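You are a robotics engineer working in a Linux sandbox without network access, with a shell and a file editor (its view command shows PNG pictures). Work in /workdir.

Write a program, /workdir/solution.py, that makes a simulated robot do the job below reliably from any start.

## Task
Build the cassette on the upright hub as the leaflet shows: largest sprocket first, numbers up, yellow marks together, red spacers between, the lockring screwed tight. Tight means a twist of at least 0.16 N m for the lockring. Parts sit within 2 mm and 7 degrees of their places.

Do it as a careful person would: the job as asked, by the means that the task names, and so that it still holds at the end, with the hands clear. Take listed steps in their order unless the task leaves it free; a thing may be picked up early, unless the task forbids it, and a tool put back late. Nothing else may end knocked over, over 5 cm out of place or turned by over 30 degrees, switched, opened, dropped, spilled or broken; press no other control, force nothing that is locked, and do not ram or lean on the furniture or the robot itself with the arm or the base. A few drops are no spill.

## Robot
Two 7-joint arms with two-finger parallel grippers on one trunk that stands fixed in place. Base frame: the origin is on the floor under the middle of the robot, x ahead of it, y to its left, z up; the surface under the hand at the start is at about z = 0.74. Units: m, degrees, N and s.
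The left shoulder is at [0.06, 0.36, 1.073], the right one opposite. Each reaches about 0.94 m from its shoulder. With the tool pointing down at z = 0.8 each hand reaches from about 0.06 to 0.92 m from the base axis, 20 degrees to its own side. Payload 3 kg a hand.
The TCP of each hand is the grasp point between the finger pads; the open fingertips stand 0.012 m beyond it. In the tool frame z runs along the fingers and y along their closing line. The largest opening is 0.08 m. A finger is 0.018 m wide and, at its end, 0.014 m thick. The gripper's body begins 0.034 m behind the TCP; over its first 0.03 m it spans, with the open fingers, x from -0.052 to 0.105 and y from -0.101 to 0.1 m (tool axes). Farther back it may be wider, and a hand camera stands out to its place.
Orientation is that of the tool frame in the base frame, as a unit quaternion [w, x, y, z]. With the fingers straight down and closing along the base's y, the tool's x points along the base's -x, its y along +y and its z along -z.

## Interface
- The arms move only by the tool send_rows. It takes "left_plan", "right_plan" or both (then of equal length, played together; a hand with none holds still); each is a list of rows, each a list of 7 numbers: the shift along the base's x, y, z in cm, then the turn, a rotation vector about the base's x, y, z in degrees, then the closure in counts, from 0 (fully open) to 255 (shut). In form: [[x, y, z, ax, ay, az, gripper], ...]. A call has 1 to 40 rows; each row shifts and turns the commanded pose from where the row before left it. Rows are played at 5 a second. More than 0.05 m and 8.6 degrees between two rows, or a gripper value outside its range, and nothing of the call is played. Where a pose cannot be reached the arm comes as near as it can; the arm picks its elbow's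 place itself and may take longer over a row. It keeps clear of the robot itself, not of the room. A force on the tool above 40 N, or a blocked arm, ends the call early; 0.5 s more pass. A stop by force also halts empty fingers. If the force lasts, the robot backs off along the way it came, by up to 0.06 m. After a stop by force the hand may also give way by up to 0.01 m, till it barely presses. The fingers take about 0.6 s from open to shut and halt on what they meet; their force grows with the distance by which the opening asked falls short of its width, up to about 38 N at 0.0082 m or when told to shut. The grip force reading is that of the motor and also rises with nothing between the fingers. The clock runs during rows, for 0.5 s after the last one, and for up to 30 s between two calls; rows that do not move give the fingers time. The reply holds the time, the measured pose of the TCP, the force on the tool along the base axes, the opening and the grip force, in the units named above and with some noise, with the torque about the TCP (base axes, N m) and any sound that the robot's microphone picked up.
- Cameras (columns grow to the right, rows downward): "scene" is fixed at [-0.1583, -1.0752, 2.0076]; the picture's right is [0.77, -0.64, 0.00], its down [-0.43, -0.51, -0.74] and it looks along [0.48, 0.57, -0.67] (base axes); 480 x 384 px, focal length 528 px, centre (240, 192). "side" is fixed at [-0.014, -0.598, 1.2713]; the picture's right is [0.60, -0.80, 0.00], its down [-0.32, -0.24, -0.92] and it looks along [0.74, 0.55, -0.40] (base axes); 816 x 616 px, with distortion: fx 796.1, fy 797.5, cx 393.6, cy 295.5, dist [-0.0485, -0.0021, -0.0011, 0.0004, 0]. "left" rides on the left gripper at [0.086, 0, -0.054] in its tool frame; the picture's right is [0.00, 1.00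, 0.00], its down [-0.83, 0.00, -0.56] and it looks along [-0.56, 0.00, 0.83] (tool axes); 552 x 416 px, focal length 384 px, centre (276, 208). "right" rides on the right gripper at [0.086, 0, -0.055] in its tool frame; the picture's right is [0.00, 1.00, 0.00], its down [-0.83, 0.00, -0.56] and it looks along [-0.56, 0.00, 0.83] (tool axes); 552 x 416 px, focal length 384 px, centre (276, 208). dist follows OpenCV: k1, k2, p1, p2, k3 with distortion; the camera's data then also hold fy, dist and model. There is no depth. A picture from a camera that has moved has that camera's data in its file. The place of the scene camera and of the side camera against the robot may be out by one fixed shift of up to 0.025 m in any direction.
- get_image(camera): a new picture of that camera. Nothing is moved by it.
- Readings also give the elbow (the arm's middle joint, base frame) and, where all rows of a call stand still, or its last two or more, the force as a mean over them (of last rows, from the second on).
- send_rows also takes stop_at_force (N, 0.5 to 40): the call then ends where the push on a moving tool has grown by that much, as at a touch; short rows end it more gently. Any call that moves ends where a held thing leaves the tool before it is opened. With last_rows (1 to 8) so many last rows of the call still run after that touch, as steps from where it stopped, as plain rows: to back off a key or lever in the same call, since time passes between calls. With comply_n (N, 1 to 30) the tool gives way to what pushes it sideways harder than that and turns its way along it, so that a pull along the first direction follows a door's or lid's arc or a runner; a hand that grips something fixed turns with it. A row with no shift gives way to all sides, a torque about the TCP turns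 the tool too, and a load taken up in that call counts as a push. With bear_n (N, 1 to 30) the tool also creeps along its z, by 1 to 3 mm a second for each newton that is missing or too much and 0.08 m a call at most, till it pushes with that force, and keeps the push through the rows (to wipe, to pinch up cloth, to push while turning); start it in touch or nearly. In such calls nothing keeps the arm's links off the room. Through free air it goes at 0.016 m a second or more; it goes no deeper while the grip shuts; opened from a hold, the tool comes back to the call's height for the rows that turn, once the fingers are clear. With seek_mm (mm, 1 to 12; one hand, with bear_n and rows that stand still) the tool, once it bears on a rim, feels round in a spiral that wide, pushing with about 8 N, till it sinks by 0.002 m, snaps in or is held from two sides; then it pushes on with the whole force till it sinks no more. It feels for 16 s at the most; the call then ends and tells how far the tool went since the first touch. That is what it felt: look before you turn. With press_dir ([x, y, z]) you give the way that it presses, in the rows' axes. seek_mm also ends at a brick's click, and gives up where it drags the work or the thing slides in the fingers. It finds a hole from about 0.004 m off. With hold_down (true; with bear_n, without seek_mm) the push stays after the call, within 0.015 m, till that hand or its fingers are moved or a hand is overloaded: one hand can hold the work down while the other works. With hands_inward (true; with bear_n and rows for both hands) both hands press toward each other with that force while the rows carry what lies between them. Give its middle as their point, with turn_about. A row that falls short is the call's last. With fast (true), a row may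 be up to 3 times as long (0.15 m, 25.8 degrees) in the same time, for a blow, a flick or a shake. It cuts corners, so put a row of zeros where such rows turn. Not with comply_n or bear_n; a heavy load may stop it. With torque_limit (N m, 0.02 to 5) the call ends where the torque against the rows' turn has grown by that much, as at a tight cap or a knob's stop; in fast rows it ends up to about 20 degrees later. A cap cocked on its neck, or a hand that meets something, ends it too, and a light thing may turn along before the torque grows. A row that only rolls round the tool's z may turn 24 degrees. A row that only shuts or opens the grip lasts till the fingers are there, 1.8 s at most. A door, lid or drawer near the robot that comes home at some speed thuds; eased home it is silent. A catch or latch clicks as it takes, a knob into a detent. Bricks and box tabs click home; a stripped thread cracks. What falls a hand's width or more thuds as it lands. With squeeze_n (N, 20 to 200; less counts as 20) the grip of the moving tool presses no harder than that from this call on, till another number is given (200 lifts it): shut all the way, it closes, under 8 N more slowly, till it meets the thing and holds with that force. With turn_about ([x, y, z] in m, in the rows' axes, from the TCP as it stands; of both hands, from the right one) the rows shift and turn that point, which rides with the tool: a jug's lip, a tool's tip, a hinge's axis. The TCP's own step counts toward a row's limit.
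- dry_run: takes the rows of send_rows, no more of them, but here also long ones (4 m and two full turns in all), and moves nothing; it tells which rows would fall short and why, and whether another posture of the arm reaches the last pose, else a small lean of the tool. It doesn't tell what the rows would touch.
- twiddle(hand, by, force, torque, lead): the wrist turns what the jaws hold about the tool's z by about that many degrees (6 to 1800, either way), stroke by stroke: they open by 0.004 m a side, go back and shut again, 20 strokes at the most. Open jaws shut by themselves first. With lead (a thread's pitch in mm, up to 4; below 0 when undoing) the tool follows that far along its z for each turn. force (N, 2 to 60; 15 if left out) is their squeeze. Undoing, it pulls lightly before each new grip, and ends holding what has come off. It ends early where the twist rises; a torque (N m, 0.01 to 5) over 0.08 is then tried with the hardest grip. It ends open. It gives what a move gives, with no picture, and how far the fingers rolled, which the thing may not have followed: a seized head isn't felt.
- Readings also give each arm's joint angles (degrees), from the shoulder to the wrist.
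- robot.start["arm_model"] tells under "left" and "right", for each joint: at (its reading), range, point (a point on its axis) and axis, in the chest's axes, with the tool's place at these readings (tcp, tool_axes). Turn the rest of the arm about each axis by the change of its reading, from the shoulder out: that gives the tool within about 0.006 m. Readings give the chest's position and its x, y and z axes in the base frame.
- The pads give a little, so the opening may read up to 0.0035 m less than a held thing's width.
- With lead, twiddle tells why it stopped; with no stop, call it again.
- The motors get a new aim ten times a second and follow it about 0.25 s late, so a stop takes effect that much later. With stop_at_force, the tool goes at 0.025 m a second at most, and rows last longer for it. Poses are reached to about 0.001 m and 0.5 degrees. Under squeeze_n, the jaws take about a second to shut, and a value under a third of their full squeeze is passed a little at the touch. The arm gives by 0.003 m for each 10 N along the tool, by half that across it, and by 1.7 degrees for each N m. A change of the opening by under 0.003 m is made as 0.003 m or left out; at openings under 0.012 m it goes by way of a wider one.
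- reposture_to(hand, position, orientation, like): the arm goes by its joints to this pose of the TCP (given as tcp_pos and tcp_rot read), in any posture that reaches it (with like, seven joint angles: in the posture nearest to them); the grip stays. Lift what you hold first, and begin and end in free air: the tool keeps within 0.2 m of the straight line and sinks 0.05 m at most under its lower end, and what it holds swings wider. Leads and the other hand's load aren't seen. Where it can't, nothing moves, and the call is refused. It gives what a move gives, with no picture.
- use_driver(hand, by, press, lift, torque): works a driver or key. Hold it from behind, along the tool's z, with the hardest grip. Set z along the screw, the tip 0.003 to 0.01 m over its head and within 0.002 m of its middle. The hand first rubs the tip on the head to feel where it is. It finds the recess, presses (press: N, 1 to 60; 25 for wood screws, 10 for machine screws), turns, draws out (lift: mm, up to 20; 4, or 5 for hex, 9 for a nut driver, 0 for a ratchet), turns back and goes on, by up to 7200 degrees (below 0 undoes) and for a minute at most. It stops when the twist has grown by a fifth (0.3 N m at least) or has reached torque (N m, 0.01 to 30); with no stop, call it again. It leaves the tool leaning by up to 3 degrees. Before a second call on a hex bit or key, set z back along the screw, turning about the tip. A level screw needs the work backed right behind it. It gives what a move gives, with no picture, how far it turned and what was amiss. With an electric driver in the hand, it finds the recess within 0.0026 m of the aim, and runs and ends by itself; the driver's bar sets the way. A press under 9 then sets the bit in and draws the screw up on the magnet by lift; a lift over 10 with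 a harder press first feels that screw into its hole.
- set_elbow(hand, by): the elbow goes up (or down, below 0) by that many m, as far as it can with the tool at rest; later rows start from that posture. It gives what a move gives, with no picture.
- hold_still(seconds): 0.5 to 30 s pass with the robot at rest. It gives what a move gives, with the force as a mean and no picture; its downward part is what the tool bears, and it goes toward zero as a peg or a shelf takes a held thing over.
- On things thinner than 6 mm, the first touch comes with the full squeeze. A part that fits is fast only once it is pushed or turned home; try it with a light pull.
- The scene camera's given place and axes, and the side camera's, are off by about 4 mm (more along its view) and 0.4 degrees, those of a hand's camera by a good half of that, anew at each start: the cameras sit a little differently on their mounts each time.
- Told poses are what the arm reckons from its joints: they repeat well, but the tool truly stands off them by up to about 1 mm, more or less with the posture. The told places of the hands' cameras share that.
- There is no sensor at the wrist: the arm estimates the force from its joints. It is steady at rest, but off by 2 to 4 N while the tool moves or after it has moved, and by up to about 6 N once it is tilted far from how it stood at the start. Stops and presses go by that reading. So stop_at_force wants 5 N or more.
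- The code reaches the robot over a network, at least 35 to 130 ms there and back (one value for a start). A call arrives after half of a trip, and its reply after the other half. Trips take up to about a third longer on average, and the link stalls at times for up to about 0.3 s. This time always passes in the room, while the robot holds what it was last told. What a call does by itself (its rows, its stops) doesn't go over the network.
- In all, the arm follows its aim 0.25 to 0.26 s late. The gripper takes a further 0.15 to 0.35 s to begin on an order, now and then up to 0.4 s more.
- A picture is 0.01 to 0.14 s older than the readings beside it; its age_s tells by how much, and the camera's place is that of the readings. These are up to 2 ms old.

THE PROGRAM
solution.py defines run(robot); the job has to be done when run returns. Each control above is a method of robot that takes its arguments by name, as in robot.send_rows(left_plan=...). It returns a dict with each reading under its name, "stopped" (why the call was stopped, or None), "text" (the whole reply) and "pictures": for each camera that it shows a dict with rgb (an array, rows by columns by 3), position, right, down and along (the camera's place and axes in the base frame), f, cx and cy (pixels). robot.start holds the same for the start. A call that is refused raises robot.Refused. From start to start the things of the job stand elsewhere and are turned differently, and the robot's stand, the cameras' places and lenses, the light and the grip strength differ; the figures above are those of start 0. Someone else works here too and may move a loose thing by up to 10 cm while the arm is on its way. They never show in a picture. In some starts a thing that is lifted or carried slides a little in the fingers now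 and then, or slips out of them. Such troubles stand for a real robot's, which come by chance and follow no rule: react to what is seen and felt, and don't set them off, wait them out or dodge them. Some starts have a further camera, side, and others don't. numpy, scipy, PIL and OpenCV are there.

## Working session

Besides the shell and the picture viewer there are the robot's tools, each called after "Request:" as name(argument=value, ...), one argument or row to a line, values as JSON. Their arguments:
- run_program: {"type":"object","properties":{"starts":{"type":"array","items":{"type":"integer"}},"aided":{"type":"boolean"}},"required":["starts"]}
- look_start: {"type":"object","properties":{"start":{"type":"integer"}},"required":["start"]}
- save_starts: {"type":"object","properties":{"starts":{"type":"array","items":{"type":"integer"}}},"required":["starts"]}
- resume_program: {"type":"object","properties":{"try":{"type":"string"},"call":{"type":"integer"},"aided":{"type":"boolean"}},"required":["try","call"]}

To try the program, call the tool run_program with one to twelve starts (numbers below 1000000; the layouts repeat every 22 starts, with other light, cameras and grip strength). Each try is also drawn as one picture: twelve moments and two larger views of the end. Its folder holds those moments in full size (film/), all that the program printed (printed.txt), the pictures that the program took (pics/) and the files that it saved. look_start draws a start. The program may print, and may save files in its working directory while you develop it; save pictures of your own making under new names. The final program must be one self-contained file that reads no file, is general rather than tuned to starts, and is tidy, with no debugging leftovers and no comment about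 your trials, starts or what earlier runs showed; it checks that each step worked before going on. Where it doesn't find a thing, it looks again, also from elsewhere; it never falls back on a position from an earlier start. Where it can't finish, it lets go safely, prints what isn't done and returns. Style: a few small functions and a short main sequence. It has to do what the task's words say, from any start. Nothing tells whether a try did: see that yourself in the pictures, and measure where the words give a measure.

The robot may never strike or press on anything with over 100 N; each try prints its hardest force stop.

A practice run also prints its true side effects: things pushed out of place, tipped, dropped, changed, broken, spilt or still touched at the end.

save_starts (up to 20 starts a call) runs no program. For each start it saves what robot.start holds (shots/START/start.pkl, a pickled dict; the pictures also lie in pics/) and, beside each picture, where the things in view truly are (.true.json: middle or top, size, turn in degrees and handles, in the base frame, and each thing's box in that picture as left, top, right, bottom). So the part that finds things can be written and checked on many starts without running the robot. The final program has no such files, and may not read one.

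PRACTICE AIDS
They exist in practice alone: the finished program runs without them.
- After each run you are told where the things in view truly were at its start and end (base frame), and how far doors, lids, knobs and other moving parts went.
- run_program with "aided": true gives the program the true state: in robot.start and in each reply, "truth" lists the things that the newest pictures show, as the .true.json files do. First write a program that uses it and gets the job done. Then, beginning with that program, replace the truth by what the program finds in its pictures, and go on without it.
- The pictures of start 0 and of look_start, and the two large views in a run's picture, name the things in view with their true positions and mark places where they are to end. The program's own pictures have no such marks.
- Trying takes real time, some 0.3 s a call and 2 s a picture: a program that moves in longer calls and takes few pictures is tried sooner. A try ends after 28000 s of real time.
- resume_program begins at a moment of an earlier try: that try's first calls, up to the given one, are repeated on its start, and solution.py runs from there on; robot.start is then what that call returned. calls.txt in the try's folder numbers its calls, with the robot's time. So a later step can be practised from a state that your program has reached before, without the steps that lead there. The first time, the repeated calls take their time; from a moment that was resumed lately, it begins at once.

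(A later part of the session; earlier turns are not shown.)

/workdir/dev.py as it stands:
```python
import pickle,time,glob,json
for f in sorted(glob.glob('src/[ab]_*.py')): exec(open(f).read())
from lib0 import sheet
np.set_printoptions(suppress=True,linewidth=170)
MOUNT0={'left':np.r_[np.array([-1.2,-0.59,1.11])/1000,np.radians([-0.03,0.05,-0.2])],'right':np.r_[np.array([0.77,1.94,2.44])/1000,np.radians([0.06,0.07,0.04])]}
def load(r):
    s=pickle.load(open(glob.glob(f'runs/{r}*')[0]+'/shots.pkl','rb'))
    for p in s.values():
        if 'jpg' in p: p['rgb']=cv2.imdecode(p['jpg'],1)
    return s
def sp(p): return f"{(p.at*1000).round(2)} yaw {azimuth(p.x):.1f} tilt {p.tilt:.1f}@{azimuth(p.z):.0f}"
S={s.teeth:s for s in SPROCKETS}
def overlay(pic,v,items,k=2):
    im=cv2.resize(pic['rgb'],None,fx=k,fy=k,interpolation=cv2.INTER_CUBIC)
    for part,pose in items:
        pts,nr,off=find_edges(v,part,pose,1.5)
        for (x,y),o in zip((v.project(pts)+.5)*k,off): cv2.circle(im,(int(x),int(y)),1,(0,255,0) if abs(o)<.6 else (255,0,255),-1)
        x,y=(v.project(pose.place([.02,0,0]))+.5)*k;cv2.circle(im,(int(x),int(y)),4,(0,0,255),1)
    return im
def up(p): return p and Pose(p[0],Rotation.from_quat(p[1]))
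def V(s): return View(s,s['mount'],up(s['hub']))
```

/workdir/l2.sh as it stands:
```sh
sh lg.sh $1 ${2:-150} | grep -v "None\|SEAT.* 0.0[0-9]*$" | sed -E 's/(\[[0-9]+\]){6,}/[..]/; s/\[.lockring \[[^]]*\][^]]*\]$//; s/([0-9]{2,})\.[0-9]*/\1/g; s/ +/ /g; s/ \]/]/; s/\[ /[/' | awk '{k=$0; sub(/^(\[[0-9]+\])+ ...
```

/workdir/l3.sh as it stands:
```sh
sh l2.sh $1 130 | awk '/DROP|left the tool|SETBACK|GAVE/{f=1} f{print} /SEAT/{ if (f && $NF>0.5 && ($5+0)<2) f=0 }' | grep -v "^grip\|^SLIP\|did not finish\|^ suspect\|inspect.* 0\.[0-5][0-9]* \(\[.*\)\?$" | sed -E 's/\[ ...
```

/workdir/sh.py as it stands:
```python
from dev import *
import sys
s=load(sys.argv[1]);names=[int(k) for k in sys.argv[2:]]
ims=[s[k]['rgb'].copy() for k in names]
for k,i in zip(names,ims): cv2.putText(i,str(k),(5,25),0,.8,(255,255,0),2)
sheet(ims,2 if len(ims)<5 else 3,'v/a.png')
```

```bash
cd /workdir && cat src/f_fit.py src/g_main.py src/z_dev.py; cat x11.py; cat x5.py; cat mk.py
```

```text
# ---------------------------------------------------------------- building the stack

FINGER_THICKNESS = 0.014
WRIST_OVER = [45, 48, -12, 100, -135, 60, 70]       # joint angles with the wrist above a level tool


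def seat_height(stack):
    """The height of the top of these parts on the hub, from the axle's end."""
    return sum(part.thickness for part in stack) - FIRST_SEAT


def hub_in(view, eyes):
    """The hub's pose as this picture has it."""
    end, quality = measure(view, AXLE, [eyes.hub], reach=0.003, play=0.0002, lean=0.01)
    return Pose(end.at, eyes.hub.rot) if quality > 0.6 else eyes.hub


def sight(eyes, hand, part, hold):
    """Measures the held part and the axle in one picture: the part's pose in the hand, the hub's pose, the quality."""
    view, expected = eyes.look(), hand.pose @ hold
    pose, quality = follow(view, part, [expected.turned(hand.pose.y, angle) for angle in (0, -7, 7)], 0.015)
    if quality < 0.55:
        slid = [expected.turned(hand.pose.y, pivot).turned(expected.z, twist) + hand.pose.rot.apply([x, y, 0])
                for pivot, twist, x, y in product(range(-16, 17, 8), (-6, 0, 6), (-0.003, 0, 0.003), (-0.002, 0, 0.002))]
        pose, quality = best_fit([(pose, quality)] + [refine(view, part, guess, 0.003, 4) for guess in slid])
    hub = hub_in(view, eyes)
    log('  sight rel', (pose.at - hub.at) * 1000, 'yaw', round(wrap(azimuth(pose.x) - azimuth(eyes.hub.x)), 1), 'tilt', round(pose.tilt, 1), round(azimuth(pose.z)), round(quality, 2), 'moved', (expected.inv() @ pose).at * 1000)
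    return hand.pose.inv() @ pose, hub, quality


def centre(eyes, hand, part, hold, height):
    """Brings the held part level over the hub, mark to groove, its top at this height."""
    for _ in range(4):
        hold, hub, quality = sight(eyes, hand, part, hold)
        if quality < 0.3 or not hand.way_back:
            raise Setback(f'{part.name} is not in the hand')
        error = (hub + UP * height).inv() @ hand.pose @ hold
        if np.hypot(*error.at[:2]) < 0.0006 and abs(error.at[2]) < 0.002 and error.rot.magnitude() < 0.025:
            break
        hand.go((hub + UP * height) @ hold.inv(), step=0.004)
    return hold, hub


def thread_on(eyes, hand, part, hold, release):
    """Lowers the held part onto the splines till its top is at the height `release`."""
    on_rim = part.thickness - AXLE_RISE
    through = max(on_rim - 0.003, release + 0.0008)
    for attempt in range(7):
        hold, hub = centre(eyes, hand, part, hold, on_rim + 0.002)
        hand.move((hub + UP * (through - 0.002)) @ hold.inv(), step=0.002, stop_at_force=10)
        reached, quality = hub.inv() @ hand.pose @ hold, 1
        if attempt and reached.at[2] > through:
            hand.seek(3)
            seen, hub, quality = sight(eyes, hand, part, hold)
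            reached = hub.inv() @ hand.pose @ seen
        log('  reached', reached, 'release', release)
        if reached.at[2] < through and reached.tilt < 5 and quality > 0.35:
            hand.move(hand.pose - UP * (reached.at[2] - release), step=0.004, stop_at_force=10)
            return
        hand.move(hand.pose + UP * (on_rim + 0.004 - reached.at[2]), (hub + UP * (on_rim + 0.004)) @ hold.inv(), step=0.004)
    raise Setback(f'{part.name} does not go onto the splines')


def watch_hub(eyes, distance):
    view = eyes.look_at(eyes.hub.at, distance, eyes.stances((0, 10), (0, 16), (30, 10), (60, -5), (0, 25)))
    if not view:
        raise Setback('the hub cannot be watched')
    return view


def put_on_by_faces(bench, hand, sprocket, hold):
    """Threads a pinched sprocket on under the other hand's camera, and draws the fingers out sideways."""
    eyes = bench.other(hand)
    goal = (eyes.hub + UP * 0.012) @ hold.inv()
    beside, low = hand.beside_hub(hand.edgewise(0, PINCH_PITCH)), PEG_TOP + 2 * sprocket.radius * sin(PINCH_PITCH) + 0.02
    hand.go(at_least(hand.aim, low), Pose([*beside.at[:2], low], beside.rot), beside, step=0.02)
    if not hand.reposture(hand.beside_hub(hand.edgewise(0, 0)), WRIST_OVER):
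        raise Setback(f'{sprocket.name} could not be brought level')
    hand.go(goal + UP * 0.02, goal)
    watch_hub(eyes, 0.2)
    room = FINGER_THICKNESS + 0.004 - SPACER.thickness if bench.stack else 0.001
    thread_on(eyes, hand, sprocket, hold, seat_height(bench.stack + [sprocket]) + room)
    hand.release(0.006, 0.06)
    eyes.park()


def put_on_across(bench, hand, part, hold):
    """Threads a part on under the hand's own camera and lets it go just over its seat."""
    hand.carry((hand.hub + UP * (part.thickness + 0.004)) @ hold.inv(), part.radius)
    grip = hold.inv()
    corner = FINGERTIP * -grip.z[2] + 0.009 * abs(grip.x[2]) - grip.at[2]
    below = part.thickness + SPACER.thickness * (part is not SPACER)
    thread_on(hand, hand, part, hold, seat_height(bench.stack + [part]) + max(0, corner - below + 0.0005))
    hand.release(2 * part.radius + 0.008, 0)
    hand.move(hand.aim + UP * 0.05, step=0.01)


def on_hub(hand, part, seat):
    """Looks for the part on the hub: its pose as seen from its seat, and the quality of the fit."""
    view = watch_hub(hand, 0.16)
    seat = hub_in(view, hand) + UP * seat
    rises = np.arange(0, hand.hub.at[2] - seat.at[2] + 0.006, 0.004)
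    planes = [seat] + [seat.turned(heading(side), tilt) for tilt in (10, 20) for side in range(0, 360, 450 // tilt)]
    pose, quality = follow(view, part, [plane + UP * rise for rise in rises for plane in planes], 0.004)
    log('SEAT', part.name, (pose.at - seat.at) * 1000, 'yaw', round(wrap(azimuth(pose.x) - azimuth(seat.x)), 1), 'tilt', round(pose.tilt, 1), round(azimuth(pose.z)), round(quality, 2))
    return seat.inv() @ pose, quality


def press(hand, direction, height, opening):
    """Straddles the hub along this azimuth and presses down; gives the tool's pose as it bears."""
    side = (hand.outward * (direction + 90) + 10) % 180 - 10
    over = Pose(hand.hub.at + UP * FINGERTIP, hand.stances((side, 0))[0])
    hand.opening = opening
    hand.go(*hand.route(over + UP * 0.025))
    hand.go(over + UP * 0.015)
    hand.touch(over + UP * (height - 0.007))
    bearing = over + UP * (hand.pose.at[2] - over.at[2])
    log('  pressed', (bearing.at[2] - over.at[2] - height) * 1000)
    hand.release(opening + 0.006, 0.05)
    return bearing


def settle(bench, part):
    """Sees that the part lies on its seat, and presses it home if it hangs on the splines."""
    hand, seat = bench.nearest, seat_height(bench.stack + [part])
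    for attempt in range(4):
        error, quality = on_hub(hand, part, seat)
        if quality > 0.45 and -0.004 < error.at[2] < 0.0015 and (part is SPACER or error.tilt < 4 and abs(azimuth(error.x)) < 5):
            return hand.park()
        press(hand, azimuth(hand.hub.x) + azimuth(error.z) + 20 * attempt, seat, 2 * SPLINE_RADIUS + 0.003)
    raise Setback(f'{part.name} does not lie on its seat')


def choose(bench, part):
    """A loose part of this kind: one that has fallen first, else one on the side that is farther from the hub."""
    poses = [pose for kind, pose in bench.loose if kind is part]
    if not poses:
        raise Setback(f'{part.name} was not found')
    pose = min(poses, key=lambda pose: (is_raised(pose), bench.hand_at(pose) is bench.nearest))
    log('=====', part.name, pose)
    bench.loose.remove((part, pose))
    return pose


def is_threaded(part, error, quality):
    """Whether a part, as `on_hub` has measured it, is in line with the hub."""
    centred = np.hypot(*error.at[:2]) < (0.005 if part is LOCKRING else 0.003)
    return quality > 0.6 and centred and (part not in SPROCKETS or abs(azimuth(error.x)) < 5)


def is_on_hub(bench, part, look):
    """Whether a part that is nowhere on the table is on the hub already; one that lies astray there counts as loose."""
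    if not bench.missing()[part]:
        return False
    hand, seat = bench.nearest, seat_height(bench.stack + [part])
    threaded = is_threaded(part, *on_hub(hand, look, seat))
    if not threaded:
        view = watch_hub(hand, 0.2)
        planes = [plane for height in np.linspace(seat, 0.008, 4) for plane in slants(hand.hub.at + UP * height)]
        pose, quality = best_fit(measure(view, look, [plane for plane in planes if plane.tilt < steepest], reach, play=0.006, lean=8)
                                 for steepest, reach in ((25, 0.011), (50, 0.05)))
        log('astray', hand.hub.inv() @ pose, quality)
        if quality > 0.6:
            bench.loose.append((part, pose))
    hand.park()
    return threaded


def fit(bench, part):
    """Puts a sprocket or a spacer on the stack."""
    if not is_on_hub(bench, part, part):
        pose = choose(bench, part)
        if part.is_wide:
            hand = bench.hand_at(Pose(bench.post_of(part)))
            put_on_by_faces(bench, hand, part, take_wide(bench, hand, part, pose))
        else:
            hand, hold = take_narrow(bench, part, pose)
            put_on_across(bench, hand, part, hold)
        hand.park()
    settle(bench, part)
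    bench.stack.append(bench.to_fit.pop(0))


# ---------------------------------------------------------------- the lockring

TIGHT = 0.25        # N m
THREAD_PITCH = 0.001


def press_stack(bench):
    """Presses the stack together; gives the tool's pose with the fingertips on the last sprocket."""
    hand = bench.nearest
    floor = press(hand, 30 * hand.outward, seat_height(bench.stack), 0.042)
    hand.park()
    return floor


def set_lockring(bench):
    """Stands the lockring on the hub's thread."""
    hand, hold = take_narrow(bench, LOCKRING, choose(bench, LOCKRING))
    hand.carry((hand.hub + UP * 0.018) @ hold.inv(), LOCKRING.radius)
    hand.go((hand.hub + UP * 0.014) @ hold.inv())
    hand.touch(hand.hub @ hold.inv())
    log('ring', hand.hub.inv() @ hand.pose @ hold)
    if (hand.pose @ hold).at[2] > hand.hub.at[2] + 0.0088:
        hand.seek(4)
    hand.release(0.05, 0.05)


def tighten(bench, floor):
    """Screws the lockring down turn by turn, the fingertips always just clear of the last sprocket."""
    hand, seat = bench.nearest, seat_height(bench.stack + [LOCKRING])
    if not is_on_hub(bench, LOCKRING, LOCKRING_ON_STEEL):
        set_lockring(bench)
    error, quality = on_hub(bench.turn_to(hand), LOCKRING_ON_STEEL, seat)
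    if not is_threaded(LOCKRING, error, quality):
        raise Setback('the lockring does not stand on the thread')
    hand.opening = 0.05
    hand.go(*hand.route(floor + UP * 0.03))
    for turns in range(10):
        height = max(0.0024, error.at[2] - turns * THREAD_PITCH)
        hand.grip(0.048)
        hand.go(floor + UP * height, step=0.005)
        stop = hand.twiddle(by=360, force=20, torque=TIGHT, lead=1000 * THREAD_PITCH if height > 0.0032 else 0.05)
        log('TW', height, (hand.pose.at - floor.at) * 1000, stop)
        if stop:
            break
    hand.release(0.05, 0.05)
    error, quality = on_hub(hand, LOCKRING_ON_STEEL, seat)
    if 'torque asked' not in stop or quality < 0.5 or error.at[2] > 0.0015:
        raise Setback('the lockring is not tight')
    hand.park()


# ---------------------------------------------------------------- the job

def persist(bench, step, *arguments):
    """Does a step; after a setback it clears the hands away, looks round and tries again."""
    for _ in range(4):
        try:
            return step(bench, *arguments)
        except Setback as setback:
            log('SETBACK', setback); [hand.look() for hand in bench.hands]
            print(f'Trying again: {setback}')
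            bench.clear_away()
            bench.search()
    return step(bench, *arguments)


def run(robot):
    bench = Bench(robot)
    try:
        persist(bench, Bench.prepare)
        for part in ORDER:
            persist(bench, fit, part)
        floor = persist(bench, press_stack)
        persist(bench, tighten, floor)
    except Setback as setback:
        missing = [part.name for part in bench.to_fit] + ['tight lockring']
        print(f'Stopped: {setback}. Not done: {", ".join(missing)}.')
        with suppress(Setback):
            bench.clear_away()
import pickle,base64
np.set_printoptions(suppress=True,linewidth=170,precision=2)
shots={};TRUTH=[None];NCALL=[0];LOG=open('log.txt','w')
def sp(p): return f"{(p.at*1000).round(2)} yaw {azimuth(p.x):.1f} tilt {p.tilt:.1f}@{azimuth(p.z):.0f}"
def log(*a): print(*[sp(x) if isinstance(x,Pose) else round(float(x),4) if isinstance(x,float) else x for x in a],file=LOG,flush=True)
def look(self):
    r=self.robot.get_image(camera=self.side);pic=r['pictures'][self.side];TRUTH[0]=r.get('truth')
    shots[len(shots)]=dict(pic,rgb=None,jpg=cv2.imencode('.png',pic['rgb'])[1],mount=self.mount.copy(),side=self.side,hub=pk(self.hub),tool=pk(self.pose));LOG.write(f'[{len(shots)-1}]')
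    return View(pic,self.mount,self.hub)
Hand.look=look
def log_call(self,o):
    l=self.reading;k=self.side;t=l['text']
    if k=='left' and l['left_elbow'][1]>ELBOW[0]: ELBOW[:]=l['left_elbow'][1],l['left_elbow'],self.pose.at.round(3)
    odd=l['stopped'] or ('short' in t and t[max(0,t.index('short')-40):][:80].replace('\n',' '))
    if 'sound' in t.lower(): log('   SOUND',t[t.lower().index('sound'):][:100].replace('\n',' '))
    if odd or VERBOSE or 'seek_mm' in o: log(f"   {k} t={l['clock']} {(self.pose.at*1000).round(1)} F{l[k+'_wrist_force']} w{self.width} {'SEEK' if 'seek_mm' in o else ''} {l.get(f'the {k} tool went since the first touch','')} {(odd or '').split('; the commanded pose')[0].replace('the force on the tool changed by as much as was asked','FORCE')}")
def log_miss(self,goal,whole):
    miss=goal.inv()@self.pose
    if whole and (np.linalg.norm(miss.at)>.002 or miss.rot.magnitude()>.025): log('   MISS',self.side,(self.pose.at-goal.at)*1000,np.degrees(miss.rot.magnitude()),self.pose.at*1000)
VERBOSE=False;ELBOW=[0]
park0=Hand.park
def park(self):
    park0(self)
    if self.side=='left': log('   ELBOW',*ELBOW[1:],'home',self.reading['left_elbow'],np.subtract(self.reading['left_joint angles'],self.home_joints).round());ELBOW[:]=[0]
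Hand.park=park
def save(): pickle.dump(shots,open('shots.pkl','wb'))
PARTS={p.name:p for p in SPROCKETS+[SPACER,LOCKRING]}
def pk(p): return p and (p.at,p.rot.as_quat())
def up(p): return p and Pose(p[0],Rotation.from_quat(p[1]))
def dump(b,name):
    log('STATE',name,'clock',max(h.reading['clock'] for h in b.hands))
    pickle.dump(dict(hands=[(h.mount,pk(h.hub),h.home_joints,h.opening) for h in b.hands],loose=[(k.name,pk(p)) for k,p in b.loose],stack=[k.name for k in b.stack]),open(f'state_{name}.pkl','wb'))
def restore(b,s):
    s=pickle.loads(base64.b64decode(s))
    for h,(m,hub,j,o) in zip(b.hands,s['hands']): h.mount,h.hub,h.home_joints,h.opening=m,up(hub),j,o
    b.loose=[(PARTS[k],up(p)) for k,p in s['loose']];b.stack=[PARTS[k] for k in s['stack']]

import random
DROP={'rows':None}
send0=Hand.send
def send(self,rows,**o):
    n=DROP['rows']
    if n is None or not self.way_back or self.opening>0 or 'stop_at_force' in o or 'bear_n' in o or (len(self.way_back)>1 and not DROP['armed']):
        if n is not None and self.way_back and o.get('squeeze_n')==200: DROP['armed']=True
        return send0(self,rows,**o)
    if n>=len(rows):
        DROP['rows']-=len(rows);return send0(self,rows,**o)
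    DROP['rows']=None;c=255*(1-min(self.width+.014,.08)/.08)
    rows=rows[:n]+[r[:6]+[c] for r in (rows[n:]+[[0]*7]*3)[:3]]
    send0(self,rows,**o);self.aim=self.pose;log('DROP',self.side,self.pose);self.opening=0
    send0(self,self.rows([self.aim]*7,1,8));self.reading=dict(self.reading,stopped='dropped');return False
Hand.send=send
def run(robot):
    random.seed(int(robot.start['left_tcp_pos'][0]*1e4)+SEED)
    b=Bench(robot)
    try:
        persist(b,Bench.prepare)
        for k,part in enumerate(ORDER+[LOCKRING]):
            DROP.update(rows=random.randint(*RANGE[part.is_wide]) if k in WHICH else None,armed=False)
            try:
                if part is LOCKRING:
                    floor=persist(b,press_stack);persist(b,tighten,floor)
                else: persist(b,fit,part)
            except Setback as e:
                log('GAVE UP',part.name,e);b.clear_away();b.to_fit[:1]=[]
        log('END')
    finally: save()
def persist(bench, step, *arguments):
    for _ in range(4):
        try:
            return step(bench, *arguments)
        except Setback as setback:
            log('SETBACK', setback); [hand.look() for hand in bench.hands]
            bench.clear_away()
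            bench.search()
    return step(bench, *arguments)
SEED=5;WHICH=(10,11,12,14,15,16,17);RANGE={True:(2,16),False:(4,24)}

job=run
def run(robot):
    try: job(robot);log('END')
    finally: save()
import sys,glob,base64,re
s=''.join(open(f).read() for f in sorted(glob.glob('src/[a-y]_*.py')))+open('src/z_dev.py').read()+open(sys.argv[1]).read()
st=None
if len(sys.argv)>2:
    d=glob.glob(f'runs/{sys.argv[2]}*')[0];st=base64.b64encode(open(f'{d}/state_{sys.argv[3]}.pkl','rb').read())
    t=re.search(rf'STATE {sys.argv[3]} clock (\S+)',open(d+'/log.txt').read())[1];print(d,'clock',t)
    L=open(d+'/calls.txt').read().splitlines();print(*[l[:100] for l in L if t in l[:40]][:3],sep='\n')
open('solution.py','w').write(s+f'\nSTATE={st!r}\n');compile(s,'s','exec')
```

```bash
cd /workdir && grep -n "213\]" runs/050_start14/log.txt | head; awk '/\[212\]/{f=1} f{print} /\[224\]/{exit}' runs/050_start14/log.txt | cut -c1-260; python sh.py 050_start14 213 214 215 216
```

```text
346:[213]inspect sprocket 14 [611.4  -66.04 742.24] yaw -92.6 tilt 0.1@-101 0.9911 [65.7]
[212]inspect sprocket 14 [731.23 134.09 752.91] yaw 155.8 tilt 0.6@113 1.0 [89.67]
   ELBOW [0.1241, 0.3658, 1.393] [0.58 0.36 1.05] home [0.1241, 0.3658, 1.393] [ 4. -0. -4.  0. -0.  0.  0.]
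fallen grip [731.23 134.08 760.54] yaw 68.1 tilt 180.0@0 hits 0 0
  miss [0.67 0.12 1.46]
  gripped 0.0607 0.0619
   left t=1921.8 [611.4 -67.2 761.8] F[-1.1, -0.8, -0.1] w0.0607   stopped in row 9 (left hand): FORCE
  set down [-0.1   0.16 10.8 ]
   ELBOW [0.123, 0.3731, 1.3929] [0.58 0.36 1.05] home [0.1231, 0.3678, 1.393] [ 9. -0. -8.  0. -1. -0.  1.]
[213]inspect sprocket 14 [611.4  -66.04 742.24] yaw -92.6 tilt 0.1@-101 0.9911 [65.7]
grip sprocket 14 side 125 lean -0.0
[214]take sprocket 14 [611.85 -66.19 741.73] yaw -92.5 tilt 0.4@-50 0.9844
   right t=1950.2 [612.7 -66.6 761.6] F[-1.4, 1.0, 0.5] w0.0784   stopped in row 3 (right hand): FORCE
  miss [ 0.85 -0.41 11.37]
SETBACK something is in the way of the fingers
[215][216]   ELBOW [0.1231, 0.3678, 1.393] [0.58 0.36 1.05] home [0.1231, 0.3678, 1.393] [ 9. -0. -8.  0. -1. -0.  1.]
[217][218][219]   ELBOW [0.123, 0.3671, 1.3929] [0.58 0.36 1.05] home [0.123, 0.3671, 1.3929] [ 6. -0. -6.  0. -0. -0.  0.]
[220][221][222]survey missing [] ['sprocket 14 [615.99 -62.09 748.35] yaw -92.1 tilt 0.3@-131', 'lockring [669.06  -1.57 748.39] yaw -0.1 tilt 3.9@-95']
===== sprocket 14 [615.99 -62.09 748.35] yaw -92.1 tilt 0.3@-131
[223]inspect sprocket 14 [611.86 -65.9  742.27] yaw -92.6 tilt 0.5@-111 0.9911 [68.14]
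fallen grip [611.86 -65.89 749.91] yaw 159.4 tilt 180.0@0 hits 0 0
   right t=2008.4 [612.  -65.5 761.9] F[-0.9, 2.1, 0.8] w0.0743   stopped in row 4 (right hand): FORCE
  miss [ 0.14  0.39 11.99]
SETBACK something is in the way of the fingers
[224][225]   ELBOW [0.1239, 0.3671, 1.3931] [0.58 0.36 1.05] home [0.1239, 0.3671, 1.3931] [ 6. -0. -6.  0. -0. -0.  0.]
```

```bash
cd /workdir && sh l3.sh 050_start15 | head -90; echo ------; sh l3.sh 050_start16 | head -120
```

```text
 left t=269 [759 206 904] F[1.1, 1.3, -0.3] w0.0 the held thing left the tool
[48][49][50]survey missing ['S28', 'S22', 'S18', 'S14'] 
[51]inspect S28 [734 234 770] 175 t18@2 0.8782 [79]
[52]inspect S22 [818 212 774] -149 t21@149 0.9973 [96]
[53]inspect S18 [703 288 777] 163 t18@12 0.72 [147]
===== S28 [734 234 770] 175 t18@2
[58]inspect S28 [734 234 771] 175 t18@2 0.8754 [75]
 mark off 6.2 True
 reached [-0.4 0.09 -2.2] -0.0 t0.5@-14 release -0.0348
 left t=528 [706 27 865] F[2.2, 3.3, 0.6] w0.0012 SEEK [-0.0001, 0.0002, -0.0326] it sank an
 reached [-0.38 -0.03 -36] -0.3 t0.6@-163 release -0.0348
[66]SEAT S28 [0.09 -0.03 -0.84] -0.8 t0.2 8 0.99
DROP left [703 290 842] 14 t179@-19
[137][138][139]survey missing ['S18', 'S14'] 
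[140]inspect S18 [709 298 773] 152 t32@38 0.9885 [170]
[141]inspect S14 [709 178 773] 143 t43@24 0.9919 [173]
===== S18 [709 298 773] 152 t32@38
[142]inspect S18 [710 298 773] 152 t32@37 0.9828 [170]
fallen grip [710 298 777] -142 t180@0 hits 0 0
 gripped 0.0775 0.0779
 set down [0.27 -0.2 -4.3]
[143]inspect S18 [643 62 742] 118 t1.0@134 1.0 [102]
[144]take S18 [643 62 742] 118 t0.4@179 1.0
SETBACK something is in the way of the fingers
[150][151][152]survey missing ['S14'] ['lockring [635 -45 748] -0.0 t2.0@-87', 'S18 [644 61 742] yaw
[153]inspect S14 [710 177 773] 143 t42@21 0.9919 [180]
===== S18 [644 61 742] 118 t0.4@34
[154]inspect S18 [643 61 742] 118 t1.0@133 1.0 [95]
[155]take S18 [643 62 742] 118 t0.2@93 1.0
SETBACK something is in the way of the fingers
[161][162][163]survey missing ['S14'] ['S18 [645 61 744] 118 t0.4@36', 'lockring [635 -41 748] yaw 0
[164]inspect S14 [710 177 773] 143 t42@21 0.9837 [178]
===== S18 [645 61 744] 118 t0.4@36
[165]inspect S18 [643 62 742] 118 t0.8@125 0.9965 [99]
fallen grip [643 62 750] 147 t180@0 hits 0 0
SETBACK something is in the way of the fingers
[171][172][173]survey missing ['S14'] ['lockring [635 -46 748] -0.0 t2.1@-110', 'S18 [644 61 744] ya
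[174]inspect S14 [710 177 773] 143 t42@21 0.9837 [186]
===== S18 [644 61 744] 118 t0.3@21
[175]inspect S18 [643 61 742] 118 t0.9@122 1.0 [98]
fallen grip [644 62 751] -147 t156@32 hits 0 0
GAVE UP S18 something is in the way of the fingers
===== spacer [602 234 779] -88 t0.9@119
[176]take spacer [600 234 777] -178 t0.3@-17 0.7917
 gripped 0.0401
DROP left [727 83 925] 1.3 t179@19
[182][183][184]survey missing ['S14'] ['spacer [703 112 754] 155 t1.1@-160', 'lockring [635 -46 748]
[185]inspect S14 [710 177 773] 144 t42@22 0.9919 [175]
===== spacer [703 112 754] 155 t1.1@-160
[186]inspect spacer [703 113 753] -0.0 t4.1@24 0.9917 
fallen grip [700 113 762] -178 t140@2 hits 0 4
SETBACK something is in the way of the fingers
[192][193][194]survey missing ['S14'] ['spacer [703 112 754] 155 t1.2@-158', 'lockring [635 -45 748]
[195]inspect S14 [710 177 773] 144 t42@22 0.9675 [173]
===== spacer [703 112 754] 155 t1.2@-158
[196]inspect spacer [703 113 753] -0.0 t4.6@15 1.0 
fallen grip [703 112 761] 127 t164@-53 hits 0 12
[197]inspect spacer [699 112 753] -0.1 t5.9@25 1.0 
fallen grip [697 111 762] -177 t140@3 hits 0 0
SETBACK something is in the way of the fingers
[203][204][205]survey missing ['S14'] ['spacer [700 111 754] 154 t1.9@-129', 'lockring [635 -45 748]
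[206]inspect S14 [710 177 773] 144 t42@22 0.9919 [178]
===== spacer [700 111 754] 154 t1.9@-129
[207]inspect spacer [699 112 753] -0.1 t3.3@55 1.0 
fallen grip [700 111 761] 122 t164@-57 hits 0 13
[208]inspect spacer [687 110 753] 0.0 t7.5@34 1.0 
[209]twins [686 109 754] -0.3 t7.5@34 1.0 [686 109 754] yaw -178 tilt 4.3@-69 0.98
fallen grip [684 109 763] -168 t140@11 hits 0 25
 gripped 0.0371 0.041
 set down [0.52 -0.47 -3.3]
[210]inspect spacer [610 53 745] -0.1 t4.2@-141 0.9333 
[211]take spacer [610 54 745] 179 t4.7@-167 0.7917
 gripped 0.0372
 gripped 0.0401
 reached [-0.34 -0.21 -4.8] -0.1 t0.1@32 release -0.0127
[215]SEAT spacer [-0.19 -0.02 -1.2] -0.0 t0.4 -125 1.0
DROP right [742 -336 813] -26 t174@-26
[223][224][225]survey missing ['S14'] 
[226]inspect S14 [710 177 773] 144 t42@22 0.9593 [175]
===== S16 [743 -336 775] 147 t0.1@-94
[227]inspect S16 [744 -336 776] 147 t0.2@134 1.0 [80]
[228]take S16 [744 -336 775] 147 t0.0@46 1.0
 gripped 0.0688
 reached [-0.22 0.09 -2.7] -0.3 t0.1@-6 release -0.0118
 reached [0.53 -0.03 -6.0] 0.0 t0.1@125 release -0.0118
[234]SEAT S16 [0.07 -0.05 0.37] -0.7 t0.5 -8 0.84
SETBACK S14 is out of reach
[245][246][247]survey missing ['S14'] 
[248]inspect S14 [710 177 773] 144 t42@22 0.9756 [173]
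===== S14 [710 177 773] 144 t42@22
------
DROP left [768 -13 916] 5.6 t176@3
[111][112][113]survey missing ['S18'] 
[114]SEAT S18 [0.11 0.08 0.66] -1.1 t0.1 -43 0.87
DROP right [745 -42 925] 1.4 t179@-89
[122][123][124]survey missing [] ['spacer [709 -90 744] -115 t1.0@116', 'lockring [625 -20 748] yaw 
===== spacer [709 -90 744] -115 t1.0@116
[125]inspect spacer [709 -89 743] -0.0 t1.7@5 1.0 
fallen grip [710 -88 751] -130 t164@50 hits 0 0
 right t=1123 [710 -88 754] F[1.4, 0.4, -0.4] w0.0 the force on the tool passed its limit a
[126]inspect spacer [696 -86 743] 0.0 t3.4@-17 1.0 
fallen grip [696 -86 751] -174 t156@6 hits 0 0
[127]inspect spacer [684 -87 743] -0.0 t2.4@20 1.0 
fallen grip [684 -87 751] -92 t156@87 hits 0 0
[128]inspect spacer [668 -88 742] -0.1 t3.6@21 1.0 
[129]take spacer [668 -88 742] 180 t0.1@-39 0.9083
 right t=1201 [668 -88 752] F[0.0, -0.7, 1.6] w0.043 the force on the tool passed its limit
 gripped 0.0401
 reached [-0.58 0.05 -5.5] 0.3 t0.1@134 release -0.0118
[132]SEAT spacer [-0.31 -0.17 -0.92] 0.0 t1.4 179 0.9
DROP right [734 -291 820] -10 t179@103
[140][141][142]survey missing ['S16'] 
[143]inspect S16 [725 -373 770] 160 t31@82 0.9539 [130]
===== S16 [725 -373 770] 160 t31@82
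[144]inspect S16 [725 -373 770] 160 t32@82 0.9675 [126]
fallen grip [725 -374 774] 82 t180@0 hits 0 0
 gripped 0.0692 0.0699
 set down [1.4 1.0 -2.4]
[145]inspect S16 [647 36 742] -106 t0.3@122 1.0 [96]
fallen grip [648 36 750] -170 t172@10 hits 0 0
 gripped 0.0685 0.0699
 left t=1416 [644 -66 781] F[0.3, 2.3, 0.3] w0.0155 the held thing left the tool
[151][152][153]survey missing ['S16'] 
[154]inspect S16 [642 -60 748] -109 t10@-69 1.0 [72]
===== S16 [642 -60 748] -109 t10@-69
[155]inspect S16 [642 -60 748] -109 t10@-68 1.0 [69]
SETBACK S16 is out of reach
[161][162][163]survey missing ['S16'] 
[164]inspect S16 [642 -60 748] -109 t10@-68 1.0 [72]
===== S16 [642 -60 748] -109 t10@-68
[165]inspect S16 [642 -60 748] -109 t10@-68 1.0 [76]
SETBACK S16 is out of reach
[171][172][173]survey missing ['S16', 'lockring'] []
[174]inspect S16 [642 -60 748] -109 t10@-68 1.0 [71]
===== S16 [642 -60 748] -109 t10@-68
[181]inspect S16 [642 -60 748] -109 t10@-68 1.0 [68]
GAVE UP S16 S16 is out of reach
===== spacer [609 -304 775] -80 t0.9@-57
[182]take spacer [610 -303 777] -170 t1.0@170 0.75
 gripped 0.0403
 reached [-0.07 0.06 -5.5] 0.4 t0.1@145 release -0.0068
[187]SEAT spacer [-0.4 -0.14 -1.8] -0.0 t0.8 6 0.94
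DROP left [755 96 908] -9.8 t177@-9
[195][196][197]survey missing ['S14'] 
[198]inspect S14 [754 130 750] 159 t14@-91 1.0 [77]
===== S14 [754 130 750] 159 t14@-91
[199]inspect S14 [754 131 750] 159 t14@-91 1.0 [77]
fallen grip [754 131 756] 88 t180@0 hits 0 0
 gripped 0.0 0.0619
SETBACK S14 is not between the fingers
[205][206][207]survey missing ['S14'] 
[208]inspect S14 [774 129 750] 162 t14@-92 1.0 [70]
===== S14 [774 129 750] 162 t14@-92
[209]inspect S14 [774 129 749] 162 t14@-91 1.0 [74]
fallen grip [774 129 755] 88 t180@0 hits 0 0
 gripped 0.0611 0.0619
 set down [0.53 0.04 5.9]
[210]inspect S14 [641 39 742] -107 t0.2@25 1.0 [87]
fallen grip [641 39 750] 137 t180@0 hits 2 0
 gripped 0.0613 0.0619
 set down [0.08 -0.31 13]
SETBACK S14 is not where it was
[220][221][222]survey missing ['S14', 'lockring'] []
[235]SEAT S14 [0.03 -4.1 1.8] -13 t12 122 0.36
[236]astray [-8.7 26 -21] 169 t8.1@81 0.3592
SETBACK S14 was not found
[242][243][244]survey missing ['S14', 'lockring'] []
[251]SEAT S14 [0.43 4.3 2.4] 11 t12 -128 0.3
[252]astray [-7.6 26 -19] 171 t14@50 0.4632
GAVE UP S14 S14 was not found
===== spacer [633 -452 778] 0.0 t0.1@138
[253]take spacer [632 -452 777] -180 t0.6@159 0.8167
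 gripped 0.0397
DROP right [670 -327 820] -0.0 t179@-117
[259][260][261]survey missing ['spacer', 'lockring'] []
[262]inspect spacer [640 -367 767] -14 t52@27 0.9417 
[263]twins [641 -368 767] -15 t52@27 0.97 [ 638 -369 767] yaw 164 tilt 53@-153 0.88
===== spacer [641 -368 767] -15 t52@27
[272]inspect spacer [640 -367 767] -14 t52@27 0.95 
[273]twins [640 -368 767] -15 t52@27 0.99 [ 637 -369 767] yaw 164 tilt 51@-153 0.97
fallen grip [640 -368 774] -152 t180@0 hits 0 0
 gripped 0.0376 0.041
SETBACK spacer is not between the fingers
[279][280][281]survey missing ['spacer', 'lockring'] []
[282]inspect spacer [641 -367 767] -14 t52@27 0.925 
[283]twins [641 -368 766] -14 t52@27 0.97 [ 638 -370 767] yaw 164 tilt 52@-153 0.88
[287]twins [638 -27 733] 1.5 t9.7@-58 0.30 [638 -25 742] yaw -166 tilt 81@170 0.28
===== spacer [641 -368 766] -14 t52@27
[288]inspect spacer [641 -367 766] -8.8 t52@27 0.9167 
[289]twins [641 -368 766] -8.8 t52@27 0.98 [ 638 -369 767] yaw 171 tilt 51@-153 0.88
fallen grip [640 -368 775] -153 t148@-153 hits 0 0
 gripped 0.0376 0.041
SETBACK spacer is not between the fingers
[295][296][297]survey missing ['spacer', 'lockring'] []
[298]inspect spacer [641 -367 766] -13 t51@27 0.9417 
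[299]twins [641 -368 766] -13 t51@27 0.97 [ 638 -369 767] yaw 164 tilt 52@-153 0.93
[303]twins [629 -29 742] -9.2 t11@-65 0.42 [635 -32 744] yaw -179 tilt 76@173 0.20
===== spacer [641 -368 766] -13 t51@27
[304]inspect spacer [641 -367 766] -14 t51@27 0.9333 
[305]twins [641 -368 766] -14 t51@27 0.97 [ 638 -369 765] yaw 166 tilt 50@-153 0.98
fallen grip [638 -369 775] -152 t148@27 hits 0 0
 gripped 0.0376 0.041
SETBACK spacer is not between the fingers
[311][312][313]survey missing ['spacer', 'lockring'] []
[314]inspect spacer [642 -368 766] -14 t51@24 0.95 
[315]twins [642 -369 766] -14 t51@24 0.97 [ 638 -370 770] yaw 161 tilt 54@-155 0.78
===== spacer [642 -369 766] -14 t51@24
[320]inspect spacer [642 -368 766] -15 t51@24 0.975 
[321]twins [642 -369 766] -15 t51@24 0.98 [ 639 -370 769] yaw 164 tilt 51@-156 0.83
fallen grip [641 -369 773] -155 t180@0 hits 0 0
 gripped 0.0376 0.041
```

View /workdir/v/a.png

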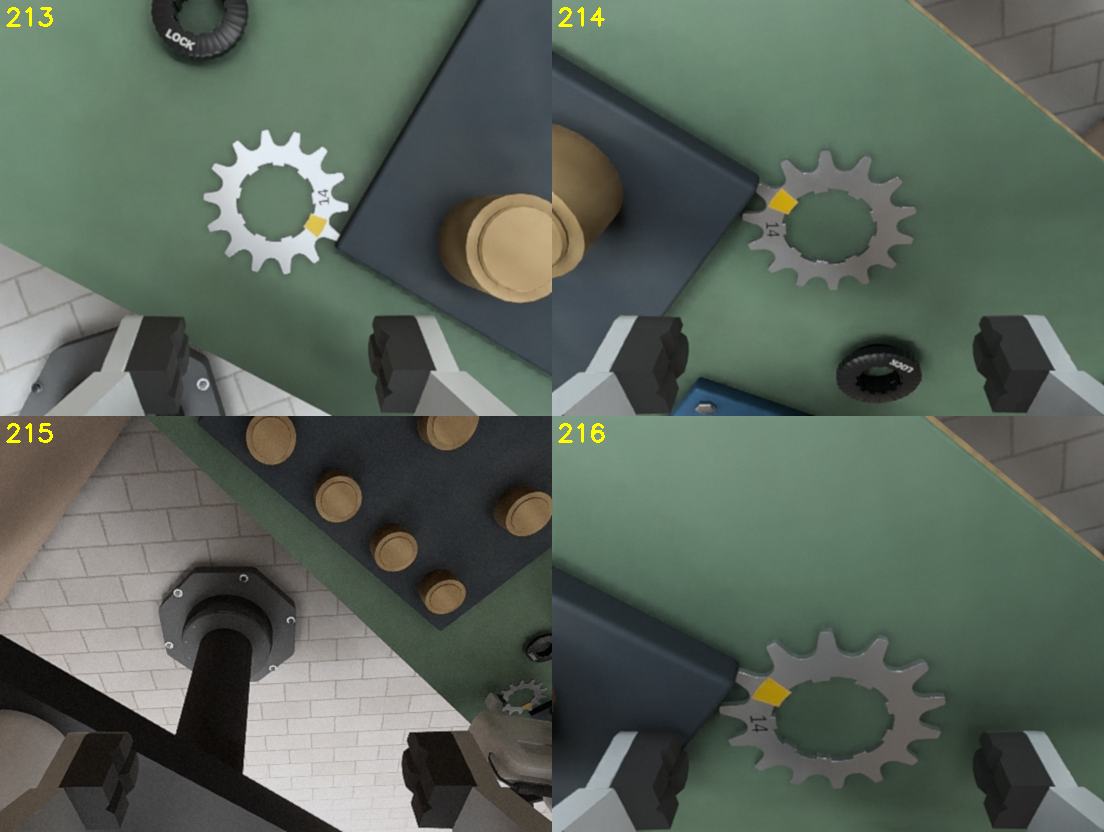

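```bash
cd /workdir && awk '/\[269\]/{f=1} f{print} /\[273\]/{exit}' runs/050_start14/log.txt | grep -v ELBOW | cut -c1-200; python sh.py 050_start14 269 270 271 274; grep -h "^hub" runs/050_start1*/log.txt; ls shots | head -30; python - <<'E'
import json,glob
for d in sorted(glob.glob('shots/*'),key=lambda s:int(s.split('/')[1]))[:1]:
    f=glob.glob(d+'/pics/*scene*.true.json') or glob.glob(d+'/*scene*.true.json')
    t=json.load(open(f[0]))
    for x in (t if isinstance(t,list) else t.get('things',t)): print(x)
E
```

```text
[269]inspect sprocket 12 [777.18  88.17 743.87] yaw 54.5 tilt 1.1@-146 1.0 [49.65]
fallen grip [776.69  85.68 752.65] yaw 78.6 tilt 164.0@-101 hits 0 0
  miss [ 0.81 -0.58  1.45]
   left t=2302.3 [780.1  86.5 754.3] F[0.1, -0.2, 3.4] w0.0   stopped in row 3 (left hand): FORCE
[270]inspect sprocket 12 [780.26  87.99 744.84] yaw 54.2 tilt 1.4@-146 1.0 [46.2]
fallen grip [779.78  85.49 753.59] yaw 78.9 tilt 164.0@-101 hits 0 0
  miss [ 0.12 -0.69  0.51]
[271]inspect sprocket 12 [789.05  87.58 744.14] yaw 53.5 tilt 0.4@-92 1.0 [55.33]
fallen grip [787.98  85.27 753.  ] yaw 65.3 tilt 164.0@-115 hits 0 0
  miss [ 0.12 -0.37  1.2 ]
   left t=2354.8 [792.5  85.2 754.3] F[-0.8, -1.6, 3.8] w0.0   stopped in row 3 (left hand): FORCE
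[272]inspect sprocket 12 [791.73  87.51 744.13] yaw 53.9 tilt 0.5@170 1.0 [50.1]
fallen grip [791.36  89.24 753.94] yaw 102.4 tilt 140.0@-78 hits 0 6
   MISS left [0.54 3.86 4.36] 1.9047 [791.9  93.1 770.3]
SETBACK the left hand did not finish its move
[273][274]   MISS left [-1.1 -4.5 -4.6] 2.4014 [ 578.9  355.5 1045.4]
hub [768.53 -14.55 902.74] yaw -179.8 tilt 0.0@0
hub [766.86 -13.87 902.15] yaw 179.4 tilt 0.0@0
hub [768.26  33.97 902.09] yaw -179.4 tilt 0.0@0
hub [768.57  35.49 901.95] yaw 179.8 tilt 0.0@0
hub [767.99 -14.1  902.25] yaw 179.9 tilt 0.0@0
hub [767.17 -15.42 901.86] yaw -179.9 tilt 0.0@0
0
1
10
11
12
13
14
15
16
17
18
19
2
3
4
5
6
7
8
9
{'name': 'cassette sprocket', 'centre': [0.845, 0.318, 0.775], 'size': [0.119, 0.117, 0.002], 'yaw': -73.0, 'tilt': 0, 'foot_top_z': [0.774, 0.776], 'box': [189, 124, 217, 142]}
{'name': 'cassette sprocket', 'centre': [0.832, 0.158, 0.775], 'size': [0.095, 0.093, 0.002], 'yaw': -73.0, 'tilt': 0, 'foot_top_z': [0.774, 0.776], 'box': [214, 145, 239, 161]}
{'name': 'cassette sprocket', 'centre': [0.722, 0.355, 0.775], 'size': [0.055, 0.054, 0.002], 'yaw': -93.0, 'tilt': 0, 'foot_top_z': [0.774, 0.776], 'box': [166, 136, 180, 145]}
{'name': 'cassette sprocket', 'centre': [0.714, 0.25, 0.775], 'size': [0.079, 0.078, 0.002], 'yaw': -109.0, 'tilt': 0, 'foot_top_z': [0.774, 0.776], 'box': [177, 147, 198, 161]}
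{'name': 'cassette sprocket', 'centre': [0.706, 0.138, 0.775], 'size': [0.063, 0.062, 0.002], 'yaw': -126.0, 'tilt': 0, 'foot_top_z': [0.774, 0.776], 'box': [195, 164, 212, 175]}
{'name': 'spacer ring', 'centre': [0.624, 0.357, 0.775], 'size': [0.041, 0.041, 0.003], 'yaw': -94.0, 'tilt': 0, 'foot_top_z': [0.774, 0.777]}
{'name': 'spacer ring', 'centre': [0.618, 0.282, 0.775], 'size': [0.041, 0.041, 0.003], 'yaw': -94.0, 'tilt': 0, 'foot_top_z': [0.774, 0.777]}
{'name': 'spacer ring', 'centre': [0.613, 0.208, 0.775], 'size': [0.041, 0.041, 0.003], 'yaw': -94.0, 'tilt': 0, 'foot_top_z': [0.774, 0.777]}
{'name': 'spacer ring', 'centre': [0.607, 0.133, 0.775], 'size': [0.041, 0.041, 0.003], 'yaw': -94.0, 'tilt': 0, 'foot_top_z': [0.774, 0.777]}
{'name': 'cassette sprocket', 'centre': [0.817, -0.209, 0.775], 'size': [0.103, 0.101, 0.002], 'yaw': -99.0, 'tilt': 0, 'foot_top_z': [0.774, 0.776], 'box': [277, 196, 308, 217]}
{'name': 'cassette sprocket', 'centre': [0.816, -0.369, 0.775], 'size': [0.111, 0.109, 0.002], 'yaw': -97.0, 'tilt': 0, 'foot_top_z': [0.774, 0.776], 'box': [310, 220, 345, 246]}
{'name': 'cassette sprocket', 'centre': [0.686, -0.218, 0.775], 'size': [0.087, 0.085, 0.002], 'yaw': -122.0, 'tilt': 0, 'foot_top_z': [0.774, 0.776], 'box': [252, 216, 279, 236]}
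{'name': 'cassette sprocket', 'centre': [0.691, -0.358, 0.775], 'size': [0.071, 0.07, 0.002], 'yaw': -122.0, 'tilt': 0, 'foot_top_z': [0.774, 0.776], 'box': [285, 241, 308, 259]}
{'name': 'spacer ring', 'centre': [0.595, -0.175, 0.775], 'size': [0.041, 0.041, 0.003], 'yaw': -90.0, 'tilt': 0, 'foot_top_z': [0.774, 0.777], 'box': [229, 227, 242, 236]}
{'name': 'spacer ring', 'centre': [0.594, -0.25, 0.775], 'size': [0.041, 0.041, 0.003], 'yaw': -90.0, 'tilt': 0, 'foot_top_z': [0.774, 0.777], 'box': [244, 240, 257, 250]}
{'name': 'spacer ring', 'centre': [0.593, -0.325, 0.775], 'size': [0.041, 0.041, 0.003], 'yaw': -90.0, 'tilt': 0, 'foot_top_z': [0.774, 0.777], 'box': [260, 254, 273, 264]}
```

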